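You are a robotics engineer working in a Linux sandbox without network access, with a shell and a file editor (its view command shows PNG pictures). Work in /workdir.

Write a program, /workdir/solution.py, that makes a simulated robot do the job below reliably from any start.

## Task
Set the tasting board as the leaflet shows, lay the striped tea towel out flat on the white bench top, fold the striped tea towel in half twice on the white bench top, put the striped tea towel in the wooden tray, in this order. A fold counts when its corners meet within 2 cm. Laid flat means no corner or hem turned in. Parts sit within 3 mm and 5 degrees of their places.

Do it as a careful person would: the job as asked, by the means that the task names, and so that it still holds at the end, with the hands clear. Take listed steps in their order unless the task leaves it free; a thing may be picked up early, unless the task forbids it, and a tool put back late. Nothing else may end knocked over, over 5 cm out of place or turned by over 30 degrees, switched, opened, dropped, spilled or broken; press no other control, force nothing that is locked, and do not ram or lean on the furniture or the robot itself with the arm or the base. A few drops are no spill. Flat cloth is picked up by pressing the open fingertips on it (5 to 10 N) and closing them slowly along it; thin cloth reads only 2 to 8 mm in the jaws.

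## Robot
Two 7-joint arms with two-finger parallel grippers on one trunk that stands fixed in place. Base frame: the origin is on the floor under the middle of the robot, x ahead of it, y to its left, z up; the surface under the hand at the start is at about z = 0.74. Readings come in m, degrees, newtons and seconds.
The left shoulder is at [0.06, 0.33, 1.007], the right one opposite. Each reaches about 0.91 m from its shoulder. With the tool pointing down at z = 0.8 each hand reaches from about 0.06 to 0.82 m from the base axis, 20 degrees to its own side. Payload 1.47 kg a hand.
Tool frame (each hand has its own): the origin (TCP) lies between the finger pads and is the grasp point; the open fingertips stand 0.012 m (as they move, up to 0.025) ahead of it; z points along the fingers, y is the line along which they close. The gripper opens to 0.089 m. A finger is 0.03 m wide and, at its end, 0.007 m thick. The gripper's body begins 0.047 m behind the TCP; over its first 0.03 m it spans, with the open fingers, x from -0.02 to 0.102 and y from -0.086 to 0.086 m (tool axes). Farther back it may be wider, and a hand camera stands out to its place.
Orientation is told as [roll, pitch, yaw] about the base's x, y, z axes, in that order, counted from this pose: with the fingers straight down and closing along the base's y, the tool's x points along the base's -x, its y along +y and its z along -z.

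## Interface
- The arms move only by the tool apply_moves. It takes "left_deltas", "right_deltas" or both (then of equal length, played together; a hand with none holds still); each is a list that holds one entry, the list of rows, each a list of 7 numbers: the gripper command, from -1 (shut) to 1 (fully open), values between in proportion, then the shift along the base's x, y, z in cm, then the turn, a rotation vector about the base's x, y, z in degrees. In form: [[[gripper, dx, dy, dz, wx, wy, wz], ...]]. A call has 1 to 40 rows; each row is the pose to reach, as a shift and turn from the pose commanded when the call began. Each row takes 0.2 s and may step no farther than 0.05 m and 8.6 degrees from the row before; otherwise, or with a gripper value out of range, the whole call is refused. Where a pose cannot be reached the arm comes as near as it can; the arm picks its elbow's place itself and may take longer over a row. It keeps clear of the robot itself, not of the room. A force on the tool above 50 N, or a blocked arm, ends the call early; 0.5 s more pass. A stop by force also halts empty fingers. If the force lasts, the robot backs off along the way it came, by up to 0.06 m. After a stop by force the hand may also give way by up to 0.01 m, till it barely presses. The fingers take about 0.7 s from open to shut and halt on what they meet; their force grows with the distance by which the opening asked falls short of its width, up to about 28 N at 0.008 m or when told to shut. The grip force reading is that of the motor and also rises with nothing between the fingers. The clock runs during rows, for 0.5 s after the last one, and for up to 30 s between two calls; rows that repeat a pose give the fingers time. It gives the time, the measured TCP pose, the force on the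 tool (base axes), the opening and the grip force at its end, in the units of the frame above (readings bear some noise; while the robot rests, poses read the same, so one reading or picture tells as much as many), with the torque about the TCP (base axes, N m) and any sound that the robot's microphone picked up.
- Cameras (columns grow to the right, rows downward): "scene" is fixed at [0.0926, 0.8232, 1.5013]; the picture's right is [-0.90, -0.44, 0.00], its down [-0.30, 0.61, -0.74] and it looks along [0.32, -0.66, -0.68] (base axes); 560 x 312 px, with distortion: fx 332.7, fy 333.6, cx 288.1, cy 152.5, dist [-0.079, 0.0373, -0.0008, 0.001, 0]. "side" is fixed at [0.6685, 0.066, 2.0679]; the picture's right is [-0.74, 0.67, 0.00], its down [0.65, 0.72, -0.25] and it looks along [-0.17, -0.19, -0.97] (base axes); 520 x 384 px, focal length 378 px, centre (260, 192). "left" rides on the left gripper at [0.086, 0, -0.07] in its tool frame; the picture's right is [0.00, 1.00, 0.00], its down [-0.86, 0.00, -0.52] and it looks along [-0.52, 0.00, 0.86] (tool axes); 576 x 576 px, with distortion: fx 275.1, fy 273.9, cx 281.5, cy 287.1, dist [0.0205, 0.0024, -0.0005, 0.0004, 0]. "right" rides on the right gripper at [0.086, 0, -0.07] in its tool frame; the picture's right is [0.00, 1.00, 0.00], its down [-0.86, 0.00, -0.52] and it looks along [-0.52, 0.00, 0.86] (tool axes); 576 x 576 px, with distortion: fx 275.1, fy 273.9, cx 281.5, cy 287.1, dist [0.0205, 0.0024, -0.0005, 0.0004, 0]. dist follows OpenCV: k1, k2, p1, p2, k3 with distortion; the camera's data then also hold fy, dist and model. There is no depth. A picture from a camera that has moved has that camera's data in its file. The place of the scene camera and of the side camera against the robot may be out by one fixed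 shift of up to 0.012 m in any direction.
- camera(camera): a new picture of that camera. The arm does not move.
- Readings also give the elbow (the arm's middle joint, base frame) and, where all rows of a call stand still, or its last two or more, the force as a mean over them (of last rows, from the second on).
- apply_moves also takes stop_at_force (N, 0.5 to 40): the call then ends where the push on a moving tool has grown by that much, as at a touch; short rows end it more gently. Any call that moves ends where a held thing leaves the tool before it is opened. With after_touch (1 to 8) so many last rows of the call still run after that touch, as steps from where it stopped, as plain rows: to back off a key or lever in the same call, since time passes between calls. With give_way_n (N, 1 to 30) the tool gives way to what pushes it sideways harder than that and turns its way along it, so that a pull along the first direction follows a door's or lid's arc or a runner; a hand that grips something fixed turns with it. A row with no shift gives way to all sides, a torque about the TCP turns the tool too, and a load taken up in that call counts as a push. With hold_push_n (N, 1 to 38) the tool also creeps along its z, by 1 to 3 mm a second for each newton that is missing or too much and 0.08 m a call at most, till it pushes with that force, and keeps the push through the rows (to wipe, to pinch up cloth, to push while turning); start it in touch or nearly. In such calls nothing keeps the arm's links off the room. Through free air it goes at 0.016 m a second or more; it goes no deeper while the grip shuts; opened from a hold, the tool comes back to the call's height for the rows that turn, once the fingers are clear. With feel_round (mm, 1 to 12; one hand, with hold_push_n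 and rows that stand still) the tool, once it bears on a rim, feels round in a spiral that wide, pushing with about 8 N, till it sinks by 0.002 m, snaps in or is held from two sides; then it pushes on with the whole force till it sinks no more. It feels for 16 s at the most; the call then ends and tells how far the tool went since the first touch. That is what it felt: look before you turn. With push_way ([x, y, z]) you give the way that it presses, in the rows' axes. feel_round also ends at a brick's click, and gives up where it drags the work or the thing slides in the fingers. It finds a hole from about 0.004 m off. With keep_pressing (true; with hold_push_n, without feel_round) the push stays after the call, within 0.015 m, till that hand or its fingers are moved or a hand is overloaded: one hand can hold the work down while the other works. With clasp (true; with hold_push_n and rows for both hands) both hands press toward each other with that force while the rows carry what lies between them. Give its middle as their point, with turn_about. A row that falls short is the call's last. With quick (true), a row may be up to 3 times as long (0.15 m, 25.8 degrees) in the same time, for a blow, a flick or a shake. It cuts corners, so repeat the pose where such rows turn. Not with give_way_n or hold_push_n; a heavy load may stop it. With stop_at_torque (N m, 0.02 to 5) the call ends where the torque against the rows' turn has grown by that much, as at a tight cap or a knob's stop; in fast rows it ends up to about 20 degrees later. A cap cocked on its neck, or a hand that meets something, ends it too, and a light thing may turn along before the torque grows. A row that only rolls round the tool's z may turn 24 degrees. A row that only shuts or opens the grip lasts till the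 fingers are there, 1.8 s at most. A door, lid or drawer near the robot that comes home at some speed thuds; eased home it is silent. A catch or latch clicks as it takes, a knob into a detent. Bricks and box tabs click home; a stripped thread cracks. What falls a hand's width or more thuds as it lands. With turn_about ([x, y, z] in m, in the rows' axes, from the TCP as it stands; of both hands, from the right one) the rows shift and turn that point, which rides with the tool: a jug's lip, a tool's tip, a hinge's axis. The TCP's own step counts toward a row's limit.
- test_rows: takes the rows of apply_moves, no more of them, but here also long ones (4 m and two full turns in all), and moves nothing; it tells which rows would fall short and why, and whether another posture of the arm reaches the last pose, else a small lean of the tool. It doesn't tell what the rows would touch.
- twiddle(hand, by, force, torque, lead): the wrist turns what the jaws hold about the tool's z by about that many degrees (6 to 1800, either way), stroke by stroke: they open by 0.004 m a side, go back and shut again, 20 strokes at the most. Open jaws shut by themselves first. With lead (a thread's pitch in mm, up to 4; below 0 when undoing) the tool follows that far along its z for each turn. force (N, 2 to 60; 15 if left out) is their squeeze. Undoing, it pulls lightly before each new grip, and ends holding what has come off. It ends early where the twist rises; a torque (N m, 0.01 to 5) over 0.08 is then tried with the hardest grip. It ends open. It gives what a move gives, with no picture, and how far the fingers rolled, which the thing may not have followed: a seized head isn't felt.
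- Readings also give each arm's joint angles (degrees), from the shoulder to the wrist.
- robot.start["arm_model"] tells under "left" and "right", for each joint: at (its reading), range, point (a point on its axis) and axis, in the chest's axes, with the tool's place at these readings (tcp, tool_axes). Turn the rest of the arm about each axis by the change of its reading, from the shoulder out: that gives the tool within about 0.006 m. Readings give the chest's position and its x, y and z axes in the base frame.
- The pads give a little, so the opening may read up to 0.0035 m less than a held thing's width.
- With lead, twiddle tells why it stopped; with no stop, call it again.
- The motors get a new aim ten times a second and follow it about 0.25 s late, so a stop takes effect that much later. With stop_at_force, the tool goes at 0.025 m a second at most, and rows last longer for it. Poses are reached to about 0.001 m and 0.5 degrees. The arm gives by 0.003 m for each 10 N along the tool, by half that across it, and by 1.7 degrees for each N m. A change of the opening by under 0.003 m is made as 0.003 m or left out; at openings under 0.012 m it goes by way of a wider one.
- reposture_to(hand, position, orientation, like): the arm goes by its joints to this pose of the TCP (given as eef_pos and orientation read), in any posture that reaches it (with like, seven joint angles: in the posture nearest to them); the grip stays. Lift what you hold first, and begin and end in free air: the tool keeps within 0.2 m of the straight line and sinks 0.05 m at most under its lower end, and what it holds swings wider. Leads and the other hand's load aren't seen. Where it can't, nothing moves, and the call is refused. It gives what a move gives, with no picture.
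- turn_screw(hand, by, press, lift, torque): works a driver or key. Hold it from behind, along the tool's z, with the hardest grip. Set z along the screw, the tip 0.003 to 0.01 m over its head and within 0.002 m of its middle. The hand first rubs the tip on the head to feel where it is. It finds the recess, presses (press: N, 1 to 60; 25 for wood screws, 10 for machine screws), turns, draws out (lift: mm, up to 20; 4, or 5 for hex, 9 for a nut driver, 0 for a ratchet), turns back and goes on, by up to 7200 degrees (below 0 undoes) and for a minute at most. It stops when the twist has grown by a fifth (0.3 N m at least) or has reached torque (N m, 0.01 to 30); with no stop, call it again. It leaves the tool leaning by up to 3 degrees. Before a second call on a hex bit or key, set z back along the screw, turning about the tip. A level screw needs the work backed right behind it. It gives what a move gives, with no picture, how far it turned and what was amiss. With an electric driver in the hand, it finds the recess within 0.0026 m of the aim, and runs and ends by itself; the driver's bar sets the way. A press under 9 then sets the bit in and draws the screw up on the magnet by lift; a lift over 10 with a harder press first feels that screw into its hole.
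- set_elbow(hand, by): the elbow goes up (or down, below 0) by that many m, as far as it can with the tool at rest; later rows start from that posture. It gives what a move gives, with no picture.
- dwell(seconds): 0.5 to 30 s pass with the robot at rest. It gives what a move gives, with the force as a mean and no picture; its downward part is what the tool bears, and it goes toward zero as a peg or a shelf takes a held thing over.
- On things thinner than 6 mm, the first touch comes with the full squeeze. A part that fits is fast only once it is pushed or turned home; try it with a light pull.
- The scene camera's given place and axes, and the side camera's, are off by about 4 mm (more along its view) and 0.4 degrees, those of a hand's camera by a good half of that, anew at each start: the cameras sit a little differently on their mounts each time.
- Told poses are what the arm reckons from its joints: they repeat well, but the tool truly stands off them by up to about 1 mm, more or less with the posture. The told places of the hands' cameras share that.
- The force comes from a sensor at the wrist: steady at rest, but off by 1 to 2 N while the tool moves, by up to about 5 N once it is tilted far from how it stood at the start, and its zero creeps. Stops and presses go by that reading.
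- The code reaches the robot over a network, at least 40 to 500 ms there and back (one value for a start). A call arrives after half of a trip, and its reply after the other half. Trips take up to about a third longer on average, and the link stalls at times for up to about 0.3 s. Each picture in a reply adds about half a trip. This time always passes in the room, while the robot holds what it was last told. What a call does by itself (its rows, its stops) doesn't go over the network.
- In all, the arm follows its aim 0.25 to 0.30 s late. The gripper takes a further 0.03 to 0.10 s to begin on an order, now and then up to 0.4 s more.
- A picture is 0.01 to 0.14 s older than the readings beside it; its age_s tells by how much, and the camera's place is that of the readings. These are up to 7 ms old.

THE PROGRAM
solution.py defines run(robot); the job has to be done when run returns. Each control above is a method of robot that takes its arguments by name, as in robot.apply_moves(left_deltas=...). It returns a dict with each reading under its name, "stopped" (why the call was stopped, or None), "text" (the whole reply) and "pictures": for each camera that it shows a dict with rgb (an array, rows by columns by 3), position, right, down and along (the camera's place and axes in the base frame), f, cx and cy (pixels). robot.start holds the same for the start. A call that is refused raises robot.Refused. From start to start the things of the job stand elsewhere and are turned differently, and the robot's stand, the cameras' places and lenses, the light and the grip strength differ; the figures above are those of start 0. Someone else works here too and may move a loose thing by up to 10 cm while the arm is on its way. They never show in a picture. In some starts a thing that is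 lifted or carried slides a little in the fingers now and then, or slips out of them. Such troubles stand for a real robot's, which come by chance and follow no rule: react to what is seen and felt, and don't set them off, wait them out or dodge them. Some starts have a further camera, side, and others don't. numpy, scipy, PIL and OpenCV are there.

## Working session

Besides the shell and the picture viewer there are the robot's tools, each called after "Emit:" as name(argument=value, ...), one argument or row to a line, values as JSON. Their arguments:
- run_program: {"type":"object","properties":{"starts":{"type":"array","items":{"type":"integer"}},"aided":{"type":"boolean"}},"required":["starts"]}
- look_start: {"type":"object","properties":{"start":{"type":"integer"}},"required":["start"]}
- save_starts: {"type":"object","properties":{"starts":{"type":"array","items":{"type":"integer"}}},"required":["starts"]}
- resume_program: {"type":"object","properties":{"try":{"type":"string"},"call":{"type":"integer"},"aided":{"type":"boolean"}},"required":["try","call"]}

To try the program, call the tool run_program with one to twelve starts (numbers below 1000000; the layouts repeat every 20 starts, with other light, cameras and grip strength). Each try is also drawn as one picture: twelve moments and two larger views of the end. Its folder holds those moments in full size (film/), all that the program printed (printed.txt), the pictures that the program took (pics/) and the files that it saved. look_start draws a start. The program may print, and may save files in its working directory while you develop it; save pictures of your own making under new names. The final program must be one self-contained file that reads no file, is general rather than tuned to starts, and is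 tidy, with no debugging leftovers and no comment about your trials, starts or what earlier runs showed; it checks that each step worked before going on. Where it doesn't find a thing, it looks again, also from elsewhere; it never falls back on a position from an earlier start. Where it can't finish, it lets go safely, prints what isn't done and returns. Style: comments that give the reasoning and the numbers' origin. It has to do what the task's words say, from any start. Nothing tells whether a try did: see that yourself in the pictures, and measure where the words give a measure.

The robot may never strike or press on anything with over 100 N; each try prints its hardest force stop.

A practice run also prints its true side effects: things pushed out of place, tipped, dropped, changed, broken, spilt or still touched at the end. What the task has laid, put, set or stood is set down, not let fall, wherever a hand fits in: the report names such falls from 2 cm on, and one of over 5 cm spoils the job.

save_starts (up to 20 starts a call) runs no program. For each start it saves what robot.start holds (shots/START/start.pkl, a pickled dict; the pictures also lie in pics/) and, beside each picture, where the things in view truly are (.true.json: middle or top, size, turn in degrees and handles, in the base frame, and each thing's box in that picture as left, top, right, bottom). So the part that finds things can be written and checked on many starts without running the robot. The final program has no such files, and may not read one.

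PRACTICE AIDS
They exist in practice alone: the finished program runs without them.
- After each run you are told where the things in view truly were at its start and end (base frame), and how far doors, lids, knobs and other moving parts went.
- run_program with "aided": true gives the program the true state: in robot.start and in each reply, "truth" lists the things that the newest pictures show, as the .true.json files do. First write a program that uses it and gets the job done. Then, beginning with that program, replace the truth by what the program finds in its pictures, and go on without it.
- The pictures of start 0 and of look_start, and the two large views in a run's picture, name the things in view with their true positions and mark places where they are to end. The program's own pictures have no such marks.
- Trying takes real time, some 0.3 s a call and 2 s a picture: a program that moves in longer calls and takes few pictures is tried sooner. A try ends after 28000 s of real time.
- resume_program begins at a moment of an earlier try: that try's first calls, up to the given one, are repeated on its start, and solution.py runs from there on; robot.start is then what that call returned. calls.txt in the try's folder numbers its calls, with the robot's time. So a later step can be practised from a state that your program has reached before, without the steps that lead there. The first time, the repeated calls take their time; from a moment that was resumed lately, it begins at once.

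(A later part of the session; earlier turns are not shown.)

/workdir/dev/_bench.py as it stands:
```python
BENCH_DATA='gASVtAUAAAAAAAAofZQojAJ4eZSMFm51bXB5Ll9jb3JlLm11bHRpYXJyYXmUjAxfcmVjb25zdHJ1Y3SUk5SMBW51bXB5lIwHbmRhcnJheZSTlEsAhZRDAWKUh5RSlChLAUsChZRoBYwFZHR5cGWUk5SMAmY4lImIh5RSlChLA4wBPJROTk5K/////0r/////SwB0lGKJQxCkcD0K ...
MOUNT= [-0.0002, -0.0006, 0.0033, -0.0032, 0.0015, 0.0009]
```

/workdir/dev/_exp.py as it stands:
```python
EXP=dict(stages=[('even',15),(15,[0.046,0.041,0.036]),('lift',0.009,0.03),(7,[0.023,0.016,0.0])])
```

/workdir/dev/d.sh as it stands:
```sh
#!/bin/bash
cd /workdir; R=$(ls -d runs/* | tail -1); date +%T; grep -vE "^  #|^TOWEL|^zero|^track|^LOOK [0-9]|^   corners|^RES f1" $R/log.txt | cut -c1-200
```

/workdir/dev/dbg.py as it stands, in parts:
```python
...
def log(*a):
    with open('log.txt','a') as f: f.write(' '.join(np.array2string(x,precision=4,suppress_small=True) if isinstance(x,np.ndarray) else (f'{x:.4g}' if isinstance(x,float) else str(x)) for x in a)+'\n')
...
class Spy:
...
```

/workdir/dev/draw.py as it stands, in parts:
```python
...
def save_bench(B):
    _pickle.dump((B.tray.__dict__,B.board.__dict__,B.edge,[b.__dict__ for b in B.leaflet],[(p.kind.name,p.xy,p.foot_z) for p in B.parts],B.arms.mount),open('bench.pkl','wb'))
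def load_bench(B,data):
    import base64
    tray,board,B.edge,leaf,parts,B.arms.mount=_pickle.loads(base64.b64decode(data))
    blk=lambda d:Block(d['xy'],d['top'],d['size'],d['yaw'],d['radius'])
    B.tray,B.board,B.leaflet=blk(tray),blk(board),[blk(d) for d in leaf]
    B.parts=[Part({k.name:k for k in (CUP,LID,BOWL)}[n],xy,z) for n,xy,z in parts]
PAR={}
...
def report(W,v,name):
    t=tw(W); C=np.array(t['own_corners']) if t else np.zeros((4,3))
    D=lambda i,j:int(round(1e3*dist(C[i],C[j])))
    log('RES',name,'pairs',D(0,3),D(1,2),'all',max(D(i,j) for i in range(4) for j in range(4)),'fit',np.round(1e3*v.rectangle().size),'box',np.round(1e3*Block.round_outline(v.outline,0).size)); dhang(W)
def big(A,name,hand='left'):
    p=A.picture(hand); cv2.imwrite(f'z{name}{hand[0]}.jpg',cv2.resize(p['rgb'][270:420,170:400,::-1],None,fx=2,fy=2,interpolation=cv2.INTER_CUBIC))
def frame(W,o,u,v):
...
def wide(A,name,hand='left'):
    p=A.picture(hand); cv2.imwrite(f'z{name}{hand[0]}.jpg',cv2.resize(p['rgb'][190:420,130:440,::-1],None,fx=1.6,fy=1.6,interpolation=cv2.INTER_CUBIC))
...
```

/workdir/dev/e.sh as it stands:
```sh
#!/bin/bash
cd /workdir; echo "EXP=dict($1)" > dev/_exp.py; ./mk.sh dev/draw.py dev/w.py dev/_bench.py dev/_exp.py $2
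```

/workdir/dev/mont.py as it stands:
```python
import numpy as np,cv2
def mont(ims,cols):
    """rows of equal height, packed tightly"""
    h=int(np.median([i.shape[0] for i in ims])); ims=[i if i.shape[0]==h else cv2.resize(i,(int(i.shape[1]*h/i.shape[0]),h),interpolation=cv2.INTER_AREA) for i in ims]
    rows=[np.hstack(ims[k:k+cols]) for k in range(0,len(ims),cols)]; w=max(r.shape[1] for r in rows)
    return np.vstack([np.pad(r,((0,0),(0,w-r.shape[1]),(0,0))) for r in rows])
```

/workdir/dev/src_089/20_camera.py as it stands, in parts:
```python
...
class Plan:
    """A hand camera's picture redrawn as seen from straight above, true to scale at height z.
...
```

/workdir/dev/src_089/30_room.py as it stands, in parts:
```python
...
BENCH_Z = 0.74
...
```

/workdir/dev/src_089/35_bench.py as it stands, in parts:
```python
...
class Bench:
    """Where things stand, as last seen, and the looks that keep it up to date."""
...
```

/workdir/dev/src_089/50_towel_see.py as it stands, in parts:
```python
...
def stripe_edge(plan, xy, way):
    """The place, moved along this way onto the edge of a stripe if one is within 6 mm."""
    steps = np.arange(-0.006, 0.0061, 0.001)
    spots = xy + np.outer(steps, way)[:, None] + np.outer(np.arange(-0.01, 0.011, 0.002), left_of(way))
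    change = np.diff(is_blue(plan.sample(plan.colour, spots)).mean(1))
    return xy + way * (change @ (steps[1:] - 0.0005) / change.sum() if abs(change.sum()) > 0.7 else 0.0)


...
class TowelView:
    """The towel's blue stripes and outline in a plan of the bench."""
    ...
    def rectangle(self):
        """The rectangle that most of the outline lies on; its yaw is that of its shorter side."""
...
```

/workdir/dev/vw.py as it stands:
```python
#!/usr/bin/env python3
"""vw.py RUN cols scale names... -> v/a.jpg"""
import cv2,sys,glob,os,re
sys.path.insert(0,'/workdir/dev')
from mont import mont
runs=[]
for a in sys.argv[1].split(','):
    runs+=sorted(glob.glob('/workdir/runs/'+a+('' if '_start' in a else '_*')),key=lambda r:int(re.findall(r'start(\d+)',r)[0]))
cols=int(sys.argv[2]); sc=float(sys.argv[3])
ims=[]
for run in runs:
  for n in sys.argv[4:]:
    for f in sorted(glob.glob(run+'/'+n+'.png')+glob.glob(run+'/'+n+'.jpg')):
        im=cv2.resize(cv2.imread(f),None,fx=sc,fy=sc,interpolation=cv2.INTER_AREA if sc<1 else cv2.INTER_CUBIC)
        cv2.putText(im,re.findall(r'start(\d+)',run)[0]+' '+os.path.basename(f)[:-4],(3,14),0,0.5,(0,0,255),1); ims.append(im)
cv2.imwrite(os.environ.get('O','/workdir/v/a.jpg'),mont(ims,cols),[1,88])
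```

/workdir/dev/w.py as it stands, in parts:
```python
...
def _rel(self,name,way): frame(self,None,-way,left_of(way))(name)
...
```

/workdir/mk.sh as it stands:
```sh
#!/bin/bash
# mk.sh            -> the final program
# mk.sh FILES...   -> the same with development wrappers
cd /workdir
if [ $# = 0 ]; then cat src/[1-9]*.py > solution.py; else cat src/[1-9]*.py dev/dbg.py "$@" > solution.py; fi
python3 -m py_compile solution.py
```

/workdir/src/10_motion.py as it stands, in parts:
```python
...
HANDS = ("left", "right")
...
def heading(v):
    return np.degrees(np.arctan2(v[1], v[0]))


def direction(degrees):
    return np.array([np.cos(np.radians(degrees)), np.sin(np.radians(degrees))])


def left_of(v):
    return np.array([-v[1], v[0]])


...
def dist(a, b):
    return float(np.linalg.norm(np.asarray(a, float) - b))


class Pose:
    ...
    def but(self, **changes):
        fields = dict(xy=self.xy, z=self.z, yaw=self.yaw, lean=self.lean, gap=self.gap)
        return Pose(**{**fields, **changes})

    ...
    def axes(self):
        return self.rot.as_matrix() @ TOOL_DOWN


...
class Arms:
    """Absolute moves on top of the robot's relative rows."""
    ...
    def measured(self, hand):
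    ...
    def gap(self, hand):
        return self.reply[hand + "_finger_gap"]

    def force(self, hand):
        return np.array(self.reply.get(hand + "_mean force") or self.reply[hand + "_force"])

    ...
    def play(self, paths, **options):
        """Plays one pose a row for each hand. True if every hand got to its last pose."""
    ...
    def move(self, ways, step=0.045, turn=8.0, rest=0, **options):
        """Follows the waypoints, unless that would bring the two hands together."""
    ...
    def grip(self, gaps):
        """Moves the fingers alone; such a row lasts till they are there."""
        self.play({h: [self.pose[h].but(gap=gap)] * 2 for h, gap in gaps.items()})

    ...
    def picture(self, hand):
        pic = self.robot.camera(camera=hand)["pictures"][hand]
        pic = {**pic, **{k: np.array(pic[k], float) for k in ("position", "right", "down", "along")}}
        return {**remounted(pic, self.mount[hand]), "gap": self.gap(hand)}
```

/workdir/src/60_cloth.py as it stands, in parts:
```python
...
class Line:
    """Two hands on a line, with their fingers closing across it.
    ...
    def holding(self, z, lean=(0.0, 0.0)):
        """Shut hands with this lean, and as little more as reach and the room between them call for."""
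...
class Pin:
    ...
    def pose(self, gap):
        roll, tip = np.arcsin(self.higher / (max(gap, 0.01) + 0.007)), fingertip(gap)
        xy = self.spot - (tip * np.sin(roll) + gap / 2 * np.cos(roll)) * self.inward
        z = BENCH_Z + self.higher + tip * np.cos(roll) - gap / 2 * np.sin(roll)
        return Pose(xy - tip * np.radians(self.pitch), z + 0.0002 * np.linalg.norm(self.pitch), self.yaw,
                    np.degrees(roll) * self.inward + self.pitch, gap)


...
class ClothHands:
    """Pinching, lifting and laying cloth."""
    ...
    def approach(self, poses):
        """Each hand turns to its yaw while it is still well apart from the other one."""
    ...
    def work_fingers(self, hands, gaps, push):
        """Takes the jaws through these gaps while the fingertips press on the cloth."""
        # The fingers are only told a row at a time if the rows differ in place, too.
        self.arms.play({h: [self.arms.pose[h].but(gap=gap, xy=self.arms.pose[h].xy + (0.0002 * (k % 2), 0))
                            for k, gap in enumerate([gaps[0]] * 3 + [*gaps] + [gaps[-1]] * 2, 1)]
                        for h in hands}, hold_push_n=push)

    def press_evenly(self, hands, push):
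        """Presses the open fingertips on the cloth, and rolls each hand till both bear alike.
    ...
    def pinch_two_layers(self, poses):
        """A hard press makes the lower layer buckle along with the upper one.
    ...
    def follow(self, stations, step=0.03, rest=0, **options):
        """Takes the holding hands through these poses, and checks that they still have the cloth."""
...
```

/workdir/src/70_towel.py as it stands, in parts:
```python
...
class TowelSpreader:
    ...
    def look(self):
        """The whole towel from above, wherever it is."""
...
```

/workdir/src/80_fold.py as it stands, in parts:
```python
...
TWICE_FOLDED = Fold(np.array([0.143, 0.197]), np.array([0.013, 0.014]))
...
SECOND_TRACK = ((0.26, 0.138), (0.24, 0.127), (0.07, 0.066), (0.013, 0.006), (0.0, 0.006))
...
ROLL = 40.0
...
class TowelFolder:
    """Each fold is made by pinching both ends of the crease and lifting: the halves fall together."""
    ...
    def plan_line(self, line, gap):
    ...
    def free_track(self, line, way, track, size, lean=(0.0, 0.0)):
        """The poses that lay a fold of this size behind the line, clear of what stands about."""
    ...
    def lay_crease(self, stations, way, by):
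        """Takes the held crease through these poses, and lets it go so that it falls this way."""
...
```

View /workdir/v/a.jpg

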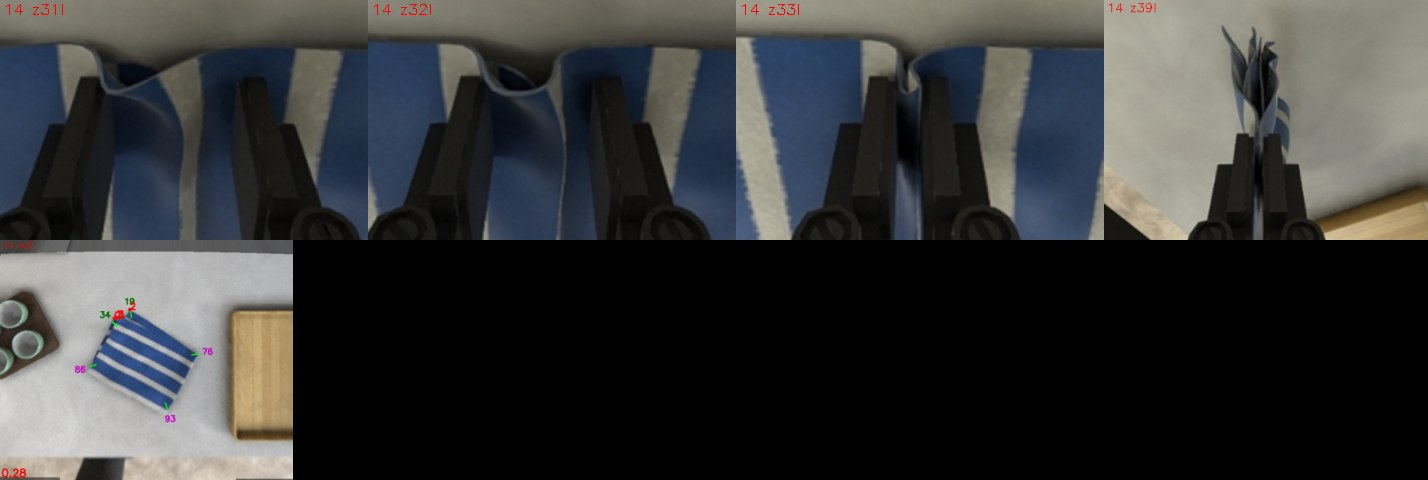

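```bash
cd /workdir; grep -E "^LOOK [0-9] [lr]|^  #(1[0-9]|2[0-9]) " runs/096_start14/log.txt | sed 's/J\[[^]]*\]//g' | cut -c1-230
```

```text
  #10 540.5s/945 apply {'hold_push_n': 15} l n4 [0.5458, -0.1006, 0.7649] [-0.3, 0.1, -119.3] F[-0.93, 1.11, 14.26] g0.0529/3.5  r n4 [0.4712, -0.2314, 0.7641] [0.4, -0.5, 60.9] F[-1.82, -1.56, 14.92] g0.0532/3.7  
  #11 542.1s/951 apply {'hold_push_n': 15} l n4 [0.5466, -0.101, 0.7647] [-0.6, 0.0, -119.2] F[-0.18, 0.6, 14.59] g0.0532/3.6  r n4 [0.4713, -0.2315, 0.7641] [0.5, -0.5, 60.8] F[-0.73, -1.68, 14.47] g0.0532/3.9  
  #12 545.3s/962 apply {'hold_push_n': 15} l n9 [0.5468, -0.1018, 0.7673] [0.1, 0.0, -119.3] F[0.7, 0.2, 15.7] g0.0344/2.8  r n9 [0.4729, -0.2307, 0.7663] [0.1, -0.8, 60.8] F[0.3, -0.2, 15.4] g0.0347/2.7  
LOOK 1 l g0.0344 F15.7 z0.7673 r g0.0347 F15.4 z0.7663 t 545.3
  #13 camera left
  #14 547.5s/972 apply  l n5 [0.5451, -0.1004, 0.7678] [-0.4, 0.0, -119.3] F[1.3, -1.4, 5.0] g0.0336/0.5  r n5 [0.4687, -0.2315, 0.7668] [0.7, -0.5, 60.7] F[1.5, -0.4, 2.7] g0.0339/0.7  
  #15 548.9s/978 apply  l n2 [0.5447, -0.1003, 0.7682] [-0.7, 0.1, -119.2] F[0.97, -1.12, 5.47] g0.028/1.0  r n2 [0.4694, -0.2314, 0.7672] [0.9, -0.3, 60.8] F[1.12, -0.25, 3.21] g0.0272/0.3  
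LOOK 2 l g0.028 F5.5 z0.7682 r g0.0272 F3.2 z0.7672 t 548.9
  #16 camera left
  #17 561.8s/1031 apply {'hold_push_n': 7} l n9 [0.5441, -0.1007, 0.7687] [-1.1, 0.1, -119.1] F[-0.9, -0.8, 7.0] g0.0067/4.8  r n9 [0.4699, -0.231, 0.7667] [0.5, -0.3, 60.8] F[0.4, -0.3, 8.4] g0.0053/8.1  
LOOK 3 l g0.0067 F7.0 z0.7687 r g0.0053 F8.4 z0.7667 t 561.8
  #18 camera left
  #19 563.4s/1039 apply  l n2 [0.5441, -0.1007, 0.7687] [-1.1, 0.1, -119.1] F[-0.99, -0.81, 6.95] g0.0067/4.7  r n2 [0.4699, -0.231, 0.7667] [0.5, -0.3, 60.8] F[0.34, -0.27, 8.29] g0.0053/8.0  
  #20 566.0s/1052 apply  l n9 [0.5413, -0.0952, 0.9304] [-0.2, 0.1, -119.9] F[0.4, -0.4, 0.0] g0.0036/28.1  r n9 [0.4647, -0.2314, 0.9314] [0.6, 0.3, 60.3] F[0.8, -0.1, 0.1] g0.0048/7.0  
  #21 camera left
  #22 570.4s/1076 apply  l n9 [0.7084, -0.1928, 0.9046] [40.2, -0.2, -119.8] F[0.3, 0.0, 0.0] g0.0036/27.7  r n9 [0.6305, -0.326, 0.9006] [-39.4, 0.1, 59.8] F[1.0, 0.8, -0.3] g0.0048/6.9  
  #23 571.8s/1082 apply  l n3 [0.7083, -0.1928, 0.9048] [40.2, -0.3, -119.8] F[0.25, -0.05, -0.03] g0.0036/28.2  r n3 [0.6303, -0.3259, 0.9008] [-39.4, 0.1, 59.8] F[1.03, 1.02, -0.21] g0.0048/6.5  
  #24 573.2s/1088 apply  l n3 [0.7082, -0.1928, 0.9048] [40.2, -0.3, -119.8] F[0.23, -0.06, -0.05] g0.0036/28.3  r n3 [0.6303, -0.3259, 0.9047] [-39.4, 0.0, 59.8] F[0.97, 0.93, -0.19] g0.0048/6.0  
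  #25 574.6s/1094 apply  l n3 [0.7082, -0.1928, 0.9036] [40.2, -0.3, -119.8] F[0.22, -0.07, 0.12] g0.0036/28.2  r n3 [0.6303, -0.3259, 0.9047] [-39.4, 0.1, 59.8] F[1.04, 0.99, -0.25] g0.0048/6.2  
  #26 579.4s/1115 apply  l n20 [0.4829, -0.0626, 0.7736] [40.3, -0.3, -119.8] F[0.3, -0.3, 0.7] g0.0036/27.8  r n20 [0.4053, -0.1962, 0.7721] [-39.5, 0.1, 59.8] F[1.0, 1.1, -0.1] g0.0048/6.2  
  #27 580.8s/1119 apply  l n2 [0.483, -0.0624, 0.7734] [40.3, -0.3, -119.8] F[0.28, -0.2, 0.47] g0.0196/0.0  r n2 [0.4055, -0.1961, 0.7721] [-39.5, 0.1, 59.8] F[1.08, 1.04, -0.15] g0.0196/0.0  
  #28 583.0s/1124 apply  l n7 [0.4567, -0.0472, 0.8421] [40.3, -0.3, -119.8] F[0.1, -0.1, 0.1] g0.0196/0.1  r n7 [0.3782, -0.181, 0.8424] [-39.4, 0.1, 59.8] F[1.2, 0.9, -0.2] g0.0196/0.0  
  #29 584.3s/1125 apply  l n2 [0.4574, -0.0469, 0.8704] [40.3, -0.3, -119.8] F[0.1, 0.0, 0.3] g0.0196/0.1  r n2 [0.3791, -0.1805, 0.8702] [-39.4, 0.0, 59.8] F[0.9, 1.4, 0.0] g0.0196/0.1  
```

```bash
cd /workdir; cat > dev/r28.py <<'E'
def two(H,poses):
    A=H.arms; u=direction(poses['right'].yaw+90); v=direction(poses['right'].yaw)
    def say(n):
        log('LOOK',n,*[f"{h[0]} g{A.gap(h)} F{A.force(h)[2]:.1f} z{A.measured(h).z}" for h in poses],'t',A.reply['clock']); 
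        if PAR['pics']: big(A,f'3{n}')
        frame(H,None,u,v)(f's{n}')
    g={h:p.gap for h,p in poses.items()}
    for i,st in enumerate(PAR['stages']):
        hs=[h for h in HANDS if h[0] in st[0]]
        if st[1]=='even': H.press_evenly(hs,st[2]); continue
        if st[1]=='lift':
            A.move({h:A.pose[h].but(z=A.pose[h].z+st[2]) for h in hs},step=0.01,rest=1)
        elif st[1]=='to':
            A.move({h:poses[h].but(z=poses[h].z+st[2],gap=A.pose[h].gap) for h in hs},step=0.01,rest=1)
        else:
            H.work_fingers(hs,[g[hs[0]],*st[2]],st[1]); g.update(dict.fromkeys(hs,st[2][-1]))
        say(i)
    A.grip(dict.fromkeys(poses,0.0)); log('pinched',*[A.gap(h) for h in poses])
ClothHands.pinch_two_layers=two
def fold_second(self, view):
        plan = Plan(view.plan.pic, BENCH_Z + 0.006, view.centre, 0.25)
        shape = TowelView(plan).rectangle()
        out = shape.axes[0] * np.sign(shape.axes[0, 1])
        across, half = left_of(out), shape.size[0] / 2
        spine, hem = (stripe_edge(plan, shape.xy + along * out, across) for along in (PAR['spine'] - half, half - PAR['hem']))
        line = Line((spine + hem) / 2, heading(hem - spine), dist(spine, hem), {"left": 180.0, "right": 0.0})
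        poses = {h: p.but(z=p.z + 0.002) for h, p in self.plan_line(line, PAR['gap']).items()}
        self.hands.approach({h: p.but(z=p.z + 0.035) for h, p in poses.items()})
        poses = {h: p.but(xy=stripe_edge(Plan(self.arms.picture(h), plan.z, p.xy, 0.03), p.xy, across)+PAR['off']*across)
                 for h, p in poses.items()}
        self.arms.move({h: p.but(z=p.z + (PAR['lup'] if h=='left' else 0.002)) for h, p in poses.items()}, step=0.012, rest=2)
        self.hands.pinch_two_layers(poses)
        self.hands.follow([line.holding(0.82), line.holding(0.935)], step=0.025, rest=1)
        way, origin = direction(150.0), self.spreader.origin
        _rel(self,'up',way); log('gaps',*[self.arms.gap(h) for h in HANDS]); wide(self.arms,'39')
        if not PAR['lay']: raise RuntimeError('stop')
        end = origin + (max(0.127, 0.44 - origin[0]), 0.226)
        self.lay_crease(self.free_track(line.but(middle=end, heading=60.0), way, SECOND_TRACK, TWICE_FOLDED.size, -ROLL * way), way, 0.03)
        return way
TowelFolder.fold_second=fold_second
def run(robot):
    S=Spy(robot); A=Arms(S); B=Bench(A); load_bench(B,BENCH_DATA); save_bench(B); A.mount['right']=np.array(MOUNT)
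    PAR.update(pics=1,lay=0,spine=0.019,hem=0.021,gap=0.052,off=0.0,lup=0.002); PAR.update(EXP)
    try:
        W=TowelSpreader(B); log('TOWEL call',S.n,EXP)
        F=TowelFolder(W); H=W.hands
        v=W.look(); report(W,v,'f1'); way=F.fold_second(v); v=W.look(); report(W,v,'f2')
    except Exception as e:
        import traceback; log(traceback.format_exc()[-200:] if 'stop' not in str(e) else '')
E
dev/e.sh "lup=0.03,stages=[('r','even',10),('r',10,[0.043,0.034,0.025,0.016,0.0]),('r','lift',0.035),('l','to',0.002),('l','even',15),('l',15,[0.046,0.041,0.036]),('l',5,[0.028,0.02,0.013,0.0])]" dev/r28.py
```

```text
(no output)
```

Emit:
resume_program(
  try="095_start14",
  call=223,
  aided=true,
)

```text
start 14: the program ran to its end; ended at 564 s after 24 calls; force stops 0; side effects: tasting towel is still touched; picture: runs/097_start14/film.png
truly, at the start (base frame, m): tasting board middle [0.574, 0.12, 0.749], turned -62.0 degrees; brewing cup middle [0.542, 0.282, 0.768], turned 51.0 degrees; china lid middle [0.384, 0.382, 0.754], turned -15.0 degrees; tasting bowl middle [0.373, 0.283, 0.759], turned 93.0 degrees; tasting bowl middle [0.666, 0.305, 0.759], turned 22.0 degrees; tasting bowl middle [0.397, -0.005, 0.759], turned -37.0 degrees; striped tea towel middle [0.534, -0.127, 0.759], its own corners [[0.448, -0.13, 0.741], [0.516, -0.167, 0.741], [0.669, -0.044, 0.741], [0.539, -0.015, 0.742]], 23% lying open; white bench top top [0.646, -0.11, 0.74], turned -90.0 degrees; towel tray top [0.486, -0.47, 0.745], turned -90.0 degrees; wooden tray middle [0.486, -0.47, 0.752], turned -90.0 degrees
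truly, at the end (base frame, m): tasting board middle [0.573, 0.12, 0.749], turned -62.0 degrees; brewing cup middle [0.587, 0.168, 0.779], turned 55.0 degrees; china lid middle [0.587, 0.167, 0.814], turned -19.0 degrees; tasting bowl middle [0.525, 0.135, 0.771], turned -3.0 degrees; tasting bowl middle [0.56, 0.071, 0.771], turned 20.0 degrees; tasting bowl middle [0.621, 0.104, 0.771], turned -6.0 degrees; striped tea towel middle [0.503, -0.162, 0.849], its own corners [[0.53, -0.066, 0.789], [0.561, -0.086, 0.792], [0.546, -0.085, 0.769], [0.544, -0.074, 0.788]], 8% lying open; white bench top top [0.646, -0.11, 0.74], turned -90.0 degrees; towel tray top [0.486, -0.47, 0.745], turned -90.0 degrees; wooden tray middle [0.486, -0.47, 0.752], turned -90.0 degrees
```

```bash
cd /workdir; dev/d.sh | grep -v " wr "; python3 dev/vw.py $(ls runs | tail -1) 4 0.8 'z3?l'
```

```text
01:19:56
LOOK s1 (147,4,2) (-141,1,14) (-149,-4,1) (143,-1,1)
LOOK s2 (143,7,2) (-138,-3,14) (-146,-6,1) (140,2,1)
LOOK s3 (143,7,2) (-138,-3,14) (-146,-6,1) (140,2,1)
LOOK s5 (135,9,3) (-130,-5,14) (-137,-9,1) (132,5,1)
LOOK s6 (123,8,2) (-117,-4,14) (-127,-7,1) (121,3,1)
pinched 0.0129 0.0039
LOOK up (-19,-3,49) (17,0,52) (4,6,30) (-3,-3,48)
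gaps 0.0129 0.0039
```

View /workdir/v/a.jpg

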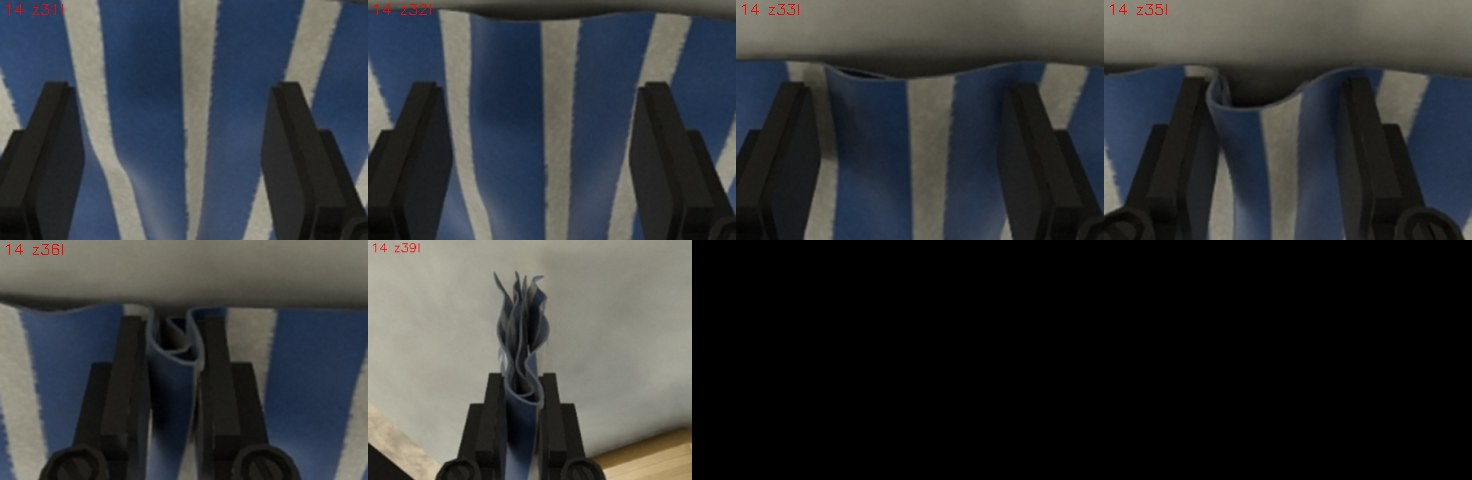

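```bash
cd /workdir; dev/e.sh "lay=1,hem=0.05,stages=[('lr','even',15),('lr',15,[0.046,0.041,0.036]),('lr',5,[0.028,0.02,0.013,0.0])]" dev/r28.py
```

```text
(no output)
```

Emit:
resume_program(
  try="095_start14",
  call=223,
  aided=true,
)

```text
start 14: the program ran to its end; ended at 605 s after 33 calls; force stops 0; side effects: none; picture: runs/098_start14/film.png
truly, at the start (base frame, m): tasting board middle [0.574, 0.12, 0.749], turned -62.0 degrees; brewing cup middle [0.542, 0.282, 0.768], turned 51.0 degrees; china lid middle [0.384, 0.382, 0.754], turned -15.0 degrees; tasting bowl middle [0.373, 0.283, 0.759], turned 93.0 degrees; tasting bowl middle [0.666, 0.305, 0.759], turned 22.0 degrees; tasting bowl middle [0.397, -0.005, 0.759], turned -37.0 degrees; striped tea towel middle [0.534, -0.127, 0.759], its own corners [[0.448, -0.13, 0.741], [0.516, -0.167, 0.741], [0.669, -0.044, 0.741], [0.539, -0.015, 0.742]], 23% lying open; white bench top top [0.646, -0.11, 0.74], turned -90.0 degrees; towel tray top [0.486, -0.47, 0.745], turned -90.0 degrees; wooden tray middle [0.486, -0.47, 0.752], turned -90.0 degrees
truly, at the end (base frame, m): tasting board middle [0.573, 0.12, 0.749], turned -62.0 degrees; brewing cup middle [0.587, 0.168, 0.779], turned 55.0 degrees; china lid middle [0.587, 0.167, 0.814], turned -19.0 degrees; tasting bowl middle [0.525, 0.135, 0.771], turned -3.0 degrees; tasting bowl middle [0.56, 0.071, 0.771], turned 20.0 degrees; tasting bowl middle [0.621, 0.104, 0.771], turned -6.0 degrees; striped tea towel middle [0.512, -0.187, 0.749], its own corners [[0.618, -0.093, 0.741], [0.61, -0.135, 0.747], [0.596, -0.297, 0.741], [0.589, -0.186, 0.741]], 34% lying open; white bench top top [0.646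, -0.11, 0.74], turned -90.0 degrees; towel tray top [0.486, -0.47, 0.745], turned -90.0 degrees
```

```bash
cd /workdir; dev/d.sh | grep -v " wr "; python3 dev/vw.py $(ls runs | tail -1) 4 0.8 'z3?l' o02
```

```text
01:24:48
LOOK s1 (139,5,3) (-134,1,13) (-142,-4,1) (136,-2,1)
LOOK s2 (126,10,2) (-119,-7,14) (-131,-8,1) (124,5,1)
pinched 0.0104 0.0045
LOOK up (-17,-49,44) (18,-8,30) (36,47,1) (-36,10,1)
gaps 0.0104 0.0045
LOOK off (-30,-81,1) (-16,-40,7) (53,107,1) (-8,14,1)
RES f2 pairs 97 163 all 205 fit [164. 228.] box [202. 251.]
```

View /workdir/v/a.jpg

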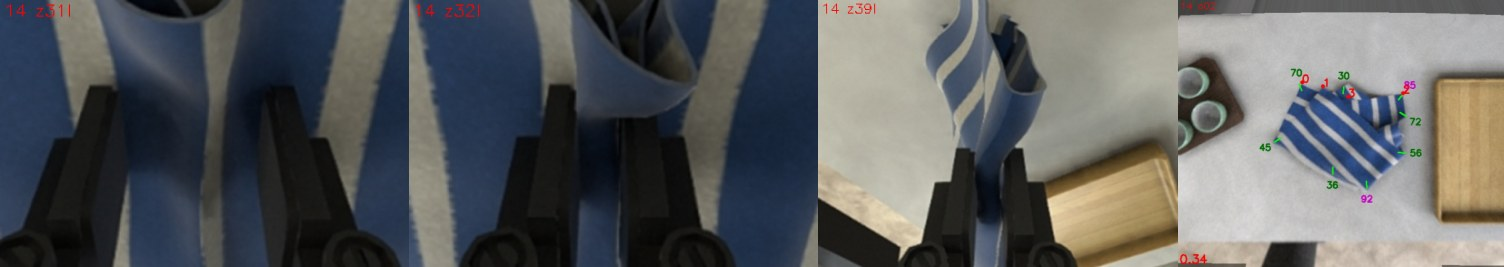

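```bash
cd /workdir; dev/e.sh "lay=1,hem=0.013,gap=0.048,stages=[('lr','even',15),('lr',15,[0.042,0.035]),('lr',15,[0.028,0.021]),('lr',1,[0.014,0.0])]" dev/r28.py
```

```text
(no output)
```

Emit:
resume_program(
  try="095_start14",
  call=223,
  aided=true,
)

```text
start 14: the program ran to its end; ended at 595 s after 34 calls; force stops 0; side effects: none; picture: runs/099_start14/film.png
truly, at the start (base frame, m): tasting board middle [0.574, 0.12, 0.749], turned -62.0 degrees; brewing cup middle [0.542, 0.282, 0.768], turned 51.0 degrees; china lid middle [0.384, 0.382, 0.754], turned -15.0 degrees; tasting bowl middle [0.373, 0.283, 0.759], turned 93.0 degrees; tasting bowl middle [0.666, 0.305, 0.759], turned 22.0 degrees; tasting bowl middle [0.397, -0.005, 0.759], turned -37.0 degrees; striped tea towel middle [0.534, -0.127, 0.759], its own corners [[0.448, -0.13, 0.741], [0.516, -0.167, 0.741], [0.669, -0.044, 0.741], [0.539, -0.015, 0.742]], 23% lying open; white bench top top [0.646, -0.11, 0.74], turned -90.0 degrees; towel tray top [0.486, -0.47, 0.745], turned -90.0 degrees; wooden tray middle [0.486, -0.47, 0.752], turned -90.0 degrees
truly, at the end (base frame, m): tasting board middle [0.573, 0.12, 0.749], turned -62.0 degrees; brewing cup middle [0.587, 0.168, 0.779], turned 55.0 degrees; china lid middle [0.587, 0.167, 0.814], turned -19.0 degrees; tasting bowl middle [0.525, 0.135, 0.771], turned -3.0 degrees; tasting bowl middle [0.56, 0.071, 0.771], turned 20.0 degrees; tasting bowl middle [0.621, 0.104, 0.771], turned -6.0 degrees; striped tea towel middle [0.513, -0.209, 0.75], its own corners [[0.619, -0.121, 0.741], [0.614, -0.125, 0.753], [0.63, -0.222, 0.741], [0.494, -0.244, 0.741]], 33% lying open; white bench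 top top [0.646, -0.11, 0.74], turned -90.0 degrees; towel tray top [0.486, -0.47, 0.745], turned -90.0 degrees
```

```bash
cd /workdir; dev/d.sh | grep -v " wr "; grep -E "^LOOK [0-9] [lr]" $(ls -d runs/* | tail -1)/log.txt; python3 dev/vw.py $(ls runs | tail -1) 4 0.8 'z3?l' o02
```

```text
01:30:03
LOOK s1 (139,6,2) (-133,-2,14) (-142,-5,1) (136,1,1)
LOOK s2 (133,6,3) (-127,-1,14) (-137,-4,1) (131,0,1)
LOOK s3 (134,5,2) (-126,-1,13) (-139,-4,1) (131,1,1)
pinched 0.0025 0.0031
LOOK up (-8,-50,39) (34,-44,40) (33,-1,1) (-59,95,2)
gaps 0.0025 0.0028
LOOK off (-3,-64,1) (-5,-58,13) (57,18,1) (-49,105,1)
RES f2 pairs 175 99 all 175 fit [173. 230.] box [195. 247.]
LOOK 1 l g0.0336 F14.8 z0.7672 r g0.0333 F14.0 z0.7665 t 542.9
LOOK 2 l g0.0176 F14.5 z0.768 r g0.0193 F15.2 z0.767 t 546.1
LOOK 3 l g0.0025 F0.9 z0.7685 r g0.0031 F1.0 z0.77 t 554
```

View /workdir/v/a.jpg

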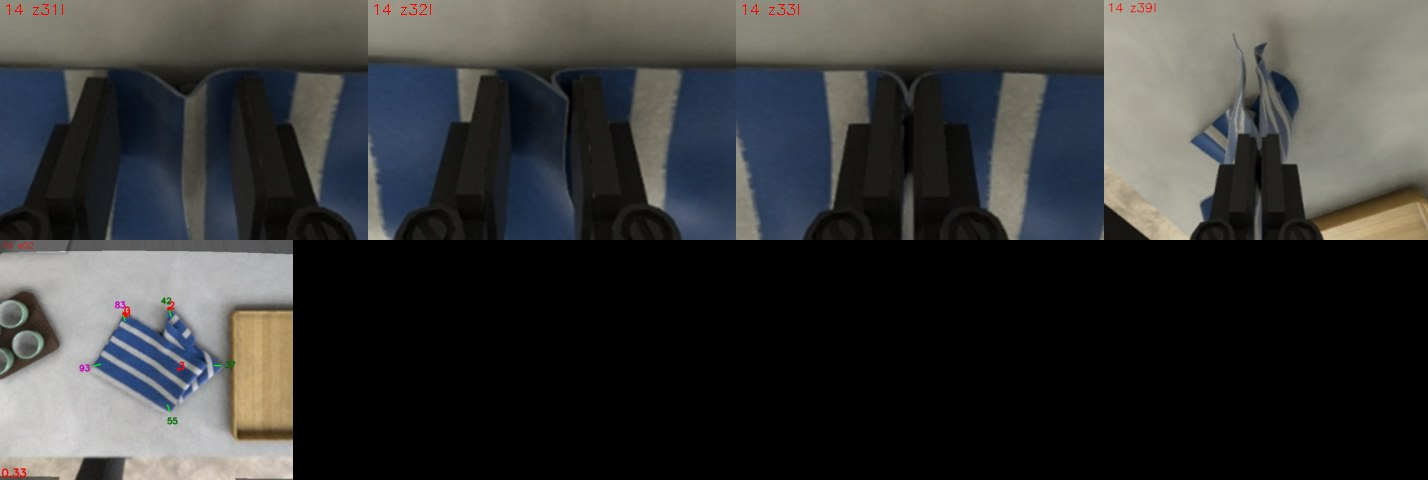

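```bash
cd /workdir; for s in 6 7 0 5 4 3 17 14 9 10; do echo -n "$s: "; grep -A2 "^LOOK two" runs/095_start$s/log.txt | grep "^  #" | head -1 | grep -o "g0\.[0-9]*/[0-9.]*" | tr '\n' ' '; echo; done; for s in 1 12 13 14 15 16 19 17 18 0 2 4; do echo -n "086 $s: "; grep -B1 -A5 "^LOOK s1" runs/086_start$s/log.txt | grep "^  #.*apply" | head -3 | grep -o "g0\.[0-9]*/[0-9.]*" | tr '\n' ' '; echo; done; for r in 087_start2 088_start2; do grep -A25 "^TOWEL" runs/$r/log.txt | grep TOWEL; grep -E "^LOOK s[0-9] [lr]" runs/$r/log.txt; done;  sed 's/J\[[^]]*\]//g' runs/099_start14/log.txt | grep -A6 "^LOOK 2 l" | cut -c1-220
```

```text
6: g0.0059/2.1 g0.0059/4.1 
7: g0.0061/4.5 g0.0032/28.0 
0: g0.0066/2.8 g0.0059/5.1 
5: g0.0056/5.0 g0.0059/4.4 
4: g0.004/27.9 g0.0043/27.7 
3: g0.0043/25.9 g0.0096/25.8 
17: g0.0059/4.5 g0.004/28.1 
14: g0.0039/28.2 g0.0039/5.1 
9: g0.004/28.2 g0.004/28.3 
10: g0.0115/26.8 g0.0036/28.3 
086 1: g0.0045/27.3 g0.0045/27.9 g0.0045/27.9 g0.0045/27.9 
086 12: g0.0076/5.1 g0.0036/22.1 g0.0076/5.0 g0.0036/22.3 
086 13: g0.0075/5.7 g0.0037/27.8 g0.0075/5.2 g0.0037/28.2 
086 14: g0.0039/4.8 g0.0048/28.0 g0.0039/4.5 g0.0048/28.0 
086 15: g0.0048/23.9 g0.0076/20.9 g0.0048/24.5 g0.0076/20.9 
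086 16: g0.0052/5.0 g0.0052/5.4 g0.0052/4.5 g0.0052/5.7 
086 19: g0.0049/28.9 g0.0032/27.7 g0.0049/27.3 g0.0032/28.6 
086 17: g0.0033/28.0 g0.0043/5.2 g0.0033/28.3 g0.0043/5.7 
086 18: g0.0056/2.6 g0.0059/4.0 g0.0056/3.1 g0.0059/4.0 
086 0: g0.0024/27.8 g0.0035/28.2 g0.0024/27.9 g0.0035/28.6 
086 2: g0.0024/27.9 g0.0039/28.1 g0.0024/28.0 g0.0039/27.8 
086 4: g0.0032/27.7 g0.0043/2.8 g0.0032/28.2 g0.0043/3.0 
TOWEL call 0 {'level': 3, 'stages': ((0.037, 15), (0.022, 15), (0.0, 2))}
LOOK s0 l g0.0369 F16.2 cop -1,-7 lean -0.5 z0.7676 r g0.0375 F14.3 cop -12,-1 lean 0.7 z0.7661
LOOK s1 l g0.0225 F15.3 cop 3,-8 lean -0.2 z0.7684 r g0.0225 F15.2 cop -6,-1 lean 0.4 z0.7671
LOOK s2 l g0.0084 F2.5 cop -27,-10 lean -1.7 z0.7702 r g0.0039 F0.8 cop 9,-1 lean 1.2 z0.7676
TOWEL call 0 {'level': 2, 'k': 3.0, 'stages': ((0.038, 15), (0.02, 3), (0.0, 3))}
LOOK s0 l g0.0384 F15.8 cop 3,-12 lean -0.4 z0.7672 r g0.0384 F14.8 cop -4,1 lean 0.2 z0.7661
LOOK s1 l g0.0195 F3.3 cop -16,-23 lean -1.1 z0.7689 r g0.0192 F2.9 cop 2,10 lean 0.7 z0.7679
LOOK s2 l g0.0075 F3.5 cop -20,-11 lean -1.2 z0.7706 r g0.0039 F2.7 cop 11,2 lean 0.7 z0.7673
LOOK 2 l g0.0176 F14.5 z0.768 r g0.0193 F15.2 z0.767 t 546.1
  #14 camera left
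LOOK s2 (133,6,3) (-127,-1,14) (-137,-4,1) (131,0,1)
  #15 554.0s/87 apply {'hold_push_n': 1} l n8 [0.5471, -0.0915, 0.7685] [0.0, 0.4, -119.6] F[0.5, -0.6, 0.9] g0.0025/27.6  r n8 [0.4688, -0.2319, 0.77] [0.2, -0.4, 61.0] F[0.8, 0.4, 1.0] g0.0031/4.5  
LOOK 3 l g0.0025 F0.9 z0.7685 r g0.0031 F1.0 z0.77 t 554
  #16 camera left
LOOK s3 (134,5,2) (-126,-1,13) (-139,-4,1) (131,1,1)
```

```bash
cd /workdir; python3 - <<'E'
s=open('dev/r28.py').read()
s=s.replace("""        elif st[1]=='to':""","""        elif st[1]=='ease':
            A.play({h:[A.pose[h]]*st[3] for h in hs},hold_push_n=st[2])
        elif st[1]=='grip':
            A.grip(dict(zip(HANDS,st[2])))
        elif st[1]=='to':""")
s=s.replace("A.grip(dict.fromkeys(poses,0.0)); log('pinched'","log('pinched'")
s=s.replace("def fold_second(self, view):","""_holding=Line.holding
def _hold(self,z,lean=(0.0,0.0)):
    p=_holding(self,z,lean); p['left']=p['left'].but(gap=PAR['hold']); return p
Line.holding=_hold
def fold_second(self, view):""")
open('dev/r28.py','w').write(s)
E
dev/e.sh "lay=1,hold=0.0055,hem=0.013,gap=0.048,stages=[('lr','even',15),('lr',15,[0.042,0.036,0.03,0.024]),('lr','ease',2,8),('lr','grip',(0.0055,0.0))]" dev/r28.py
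```

```text
(no output)
```

Emit:
resume_program(
  try="095_start14",
  call=223,
  aided=true,
)

```text
start 14: the program ran to its end; ended at 592 s after 34 calls; force stops 0; side effects: none; picture: runs/100_start14/film.png
truly, at the start (base frame, m): tasting board middle [0.574, 0.12, 0.749], turned -62.0 degrees; brewing cup middle [0.542, 0.282, 0.768], turned 51.0 degrees; china lid middle [0.384, 0.382, 0.754], turned -15.0 degrees; tasting bowl middle [0.373, 0.283, 0.759], turned 93.0 degrees; tasting bowl middle [0.666, 0.305, 0.759], turned 22.0 degrees; tasting bowl middle [0.397, -0.005, 0.759], turned -37.0 degrees; striped tea towel middle [0.534, -0.127, 0.759], its own corners [[0.448, -0.13, 0.741], [0.516, -0.167, 0.741], [0.669, -0.044, 0.741], [0.539, -0.015, 0.742]], 23% lying open; white bench top top [0.646, -0.11, 0.74], turned -90.0 degrees; towel tray top [0.486, -0.47, 0.745], turned -90.0 degrees; wooden tray middle [0.486, -0.47, 0.752], turned -90.0 degrees
truly, at the end (base frame, m): tasting board middle [0.573, 0.12, 0.749], turned -62.0 degrees; brewing cup middle [0.587, 0.168, 0.779], turned 55.0 degrees; china lid middle [0.587, 0.167, 0.814], turned -19.0 degrees; tasting bowl middle [0.525, 0.135, 0.771], turned -3.0 degrees; tasting bowl middle [0.56, 0.071, 0.771], turned 20.0 degrees; tasting bowl middle [0.621, 0.104, 0.771], turned -6.0 degrees; striped tea towel middle [0.513, -0.193, 0.751], its own corners [[0.614, -0.118, 0.741], [0.612, -0.12, 0.753], [0.617, -0.252, 0.742], [0.575, -0.181, 0.741]], 30% lying open; white bench top top [0.646, -0.11, 0.74], turned -90.0 degrees; towel tray top [0.486, -0.47, 0.745], turned -90.0 degrees
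```

```bash
cd /workdir; dev/d.sh | grep -v " wr "; grep -E "^LOOK [0-9] [lr]" $(ls -d runs/* | tail -1)/log.txt; python3 dev/vw.py $(ls runs | tail -1) 4 0.8 'z3?l' o02
```

```text
01:36:50
LOOK s1 (137,5,2) (-130,-1,14) (-139,-4,1) (133,1,1)
LOOK s2 (135,5,2) (-129,-2,14) (-137,-4,1) (131,0,1)
LOOK s3 (131,6,2) (-126,-1,14) (-136,-5,1) (130,0,1)
pinched 0.0048 0.0036
LOOK up (-11,-30,39) (32,-25,40) (12,27,1) (-32,28,1)
gaps 0.0036 0.0036
LOOK off (-17,-48,1) (-17,-45,13) (53,67,2) (-19,26,1)
RES f2 pairs 74 133 all 134 fit [151. 198.] box [203. 211.]
LOOK 1 l g0.0235 F15.2 z0.7679 r g0.0204 F13.3 z0.7669 t 546.1
LOOK 2 l g0.0227 F4.7 z0.7689 r g0.0196 F4.0 z0.7673 t 549
LOOK 3 l g0.0048 F2.9 z0.7688 r g0.0036 F2.3 z0.7671 t 551.4
```

View /workdir/v/a.jpg

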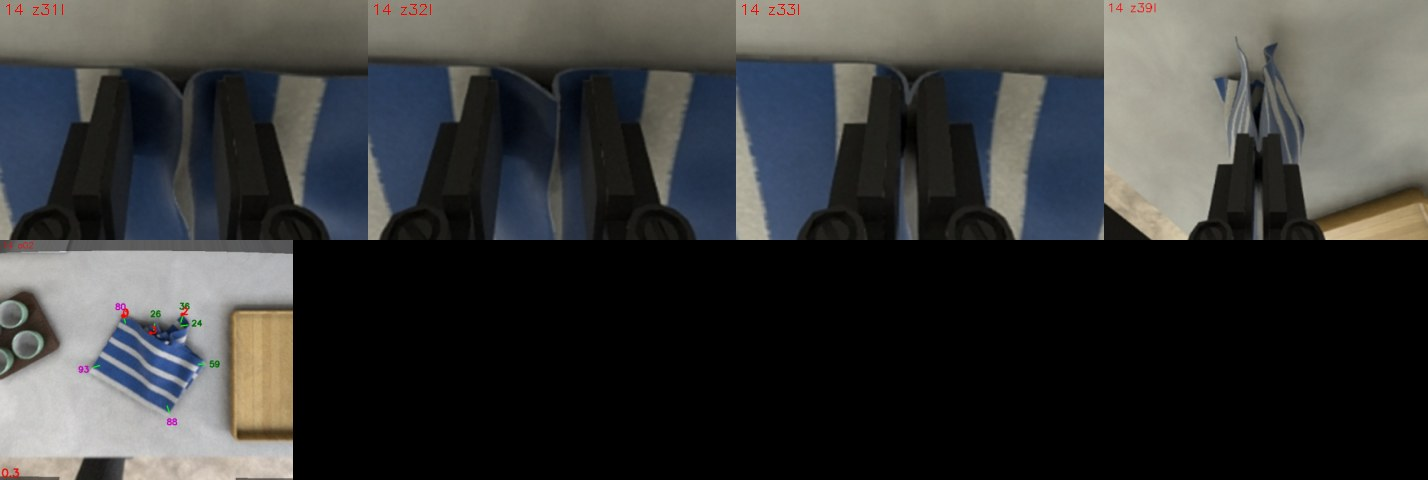

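```bash
cd /workdir; python3 - <<'E'
s=open('dev/r28.py').read()
s=s.replace("A.grip(dict(zip(HANDS,st[2])))","A.grip({h:x for h,x in zip(HANDS,st[2]) if h in hs}); g.update({h:x for h,x in zip(HANDS,st[2]) if h in hs})")
s=s.replace("        say(i)","        if i in PAR.get('say',range(20)): say(i)")
open('dev/r28.py','w').write(s)
E
dev/e.sh "lay=1,hold=0.0,hem=0.016,gap=0.05,say=(1,3,5,6),stages=[('lr','even',15),('lr',15,[0.043,0.035,0.027]),('lr','lift',0.012),('lr','grip',(0.054,0.054)),('lr','even',12),('lr',12,[0.046,0.038,0.03,0.022]),('lr',8,[0.014,0.0])]" dev/r28.py
```

```text
(no output)
```

Emit:
resume_program(
  try="095_start14",
  call=223,
  aided=true,
)

```text
start 14: the program ran to its end; ended at 604 s after 38 calls; force stops 0; side effects: none; picture: runs/101_start14/film.png
truly, at the start (base frame, m): tasting board middle [0.574, 0.12, 0.749], turned -62.0 degrees; brewing cup middle [0.542, 0.282, 0.768], turned 51.0 degrees; china lid middle [0.384, 0.382, 0.754], turned -15.0 degrees; tasting bowl middle [0.373, 0.283, 0.759], turned 93.0 degrees; tasting bowl middle [0.666, 0.305, 0.759], turned 22.0 degrees; tasting bowl middle [0.397, -0.005, 0.759], turned -37.0 degrees; striped tea towel middle [0.534, -0.127, 0.759], its own corners [[0.448, -0.13, 0.741], [0.516, -0.167, 0.741], [0.669, -0.044, 0.741], [0.539, -0.015, 0.742]], 23% lying open; white bench top top [0.646, -0.11, 0.74], turned -90.0 degrees; towel tray top [0.486, -0.47, 0.745], turned -90.0 degrees; wooden tray middle [0.486, -0.47, 0.752], turned -90.0 degrees
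truly, at the end (base frame, m): tasting board middle [0.573, 0.12, 0.749], turned -62.0 degrees; brewing cup middle [0.587, 0.168, 0.779], turned 55.0 degrees; china lid middle [0.587, 0.167, 0.814], turned -19.0 degrees; tasting bowl middle [0.525, 0.135, 0.771], turned -3.0 degrees; tasting bowl middle [0.56, 0.071, 0.771], turned 20.0 degrees; tasting bowl middle [0.621, 0.104, 0.771], turned -6.0 degrees; striped tea towel middle [0.501, -0.161, 0.744], its own corners [[0.605, -0.108, 0.741], [0.602, -0.112, 0.758], [0.616, -0.128, 0.742], [0.606, -0.115, 0.741]], 27% lying open; white bench top top [0.646, -0.11, 0.74], turned -90.0 degrees; towel tray top [0.486, -0.47, 0.745], turned -90.0 degrees
```

```bash
cd /workdir; dev/d.sh | grep -v " wr "; grep -E "^LOOK [0-9] [lr]" $(ls -d runs/* | tail -1)/log.txt; python3 dev/vw.py $(ls runs | tail -1) 3 0.9 'z3?l' o02
```

```text
01:42:05
LOOK s1 (135,7,2) (-129,-2,14) (-138,-6,1) (132,1,1)
LOOK s3 (142,6,2) (-136,-2,13) (-143,-6,1) (138,1,1)
LOOK s5 (125,8,2) (-120,-4,14) (-128,-6,1) (122,3,1)
LOOK s6 (121,6,2) (-113,-2,13) (-125,-6,1) (118,1,1)
pinched 0.0039 0.0039
LOOK up (-24,-4,50) (18,-4,50) (5,10,29) (0,-2,45)
gaps 0.0039 0.0039
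LOOK off (-6,-6,1) (-6,-1,18) (14,6,2) (-1,0,1)
RES f2 pairs 7 27 all 27 fit [147. 198.] box [151. 201.]
LOOK 1 l g0.0232 F15.3 z0.7678 r g0.0272 F14.0 z0.7663 t 545.1
LOOK 3 l g0.0535 F0.7 z0.7689 r g0.0535 F0.3 z0.7699 t 548.8
LOOK 5 l g0.0193 F12.0 z0.7683 r g0.0196 F11.7 z0.7671 t 555.8
LOOK 6 l g0.0039 F7.9 z0.7678 r g0.0039 F7.2 z0.7666 t 564.2
```

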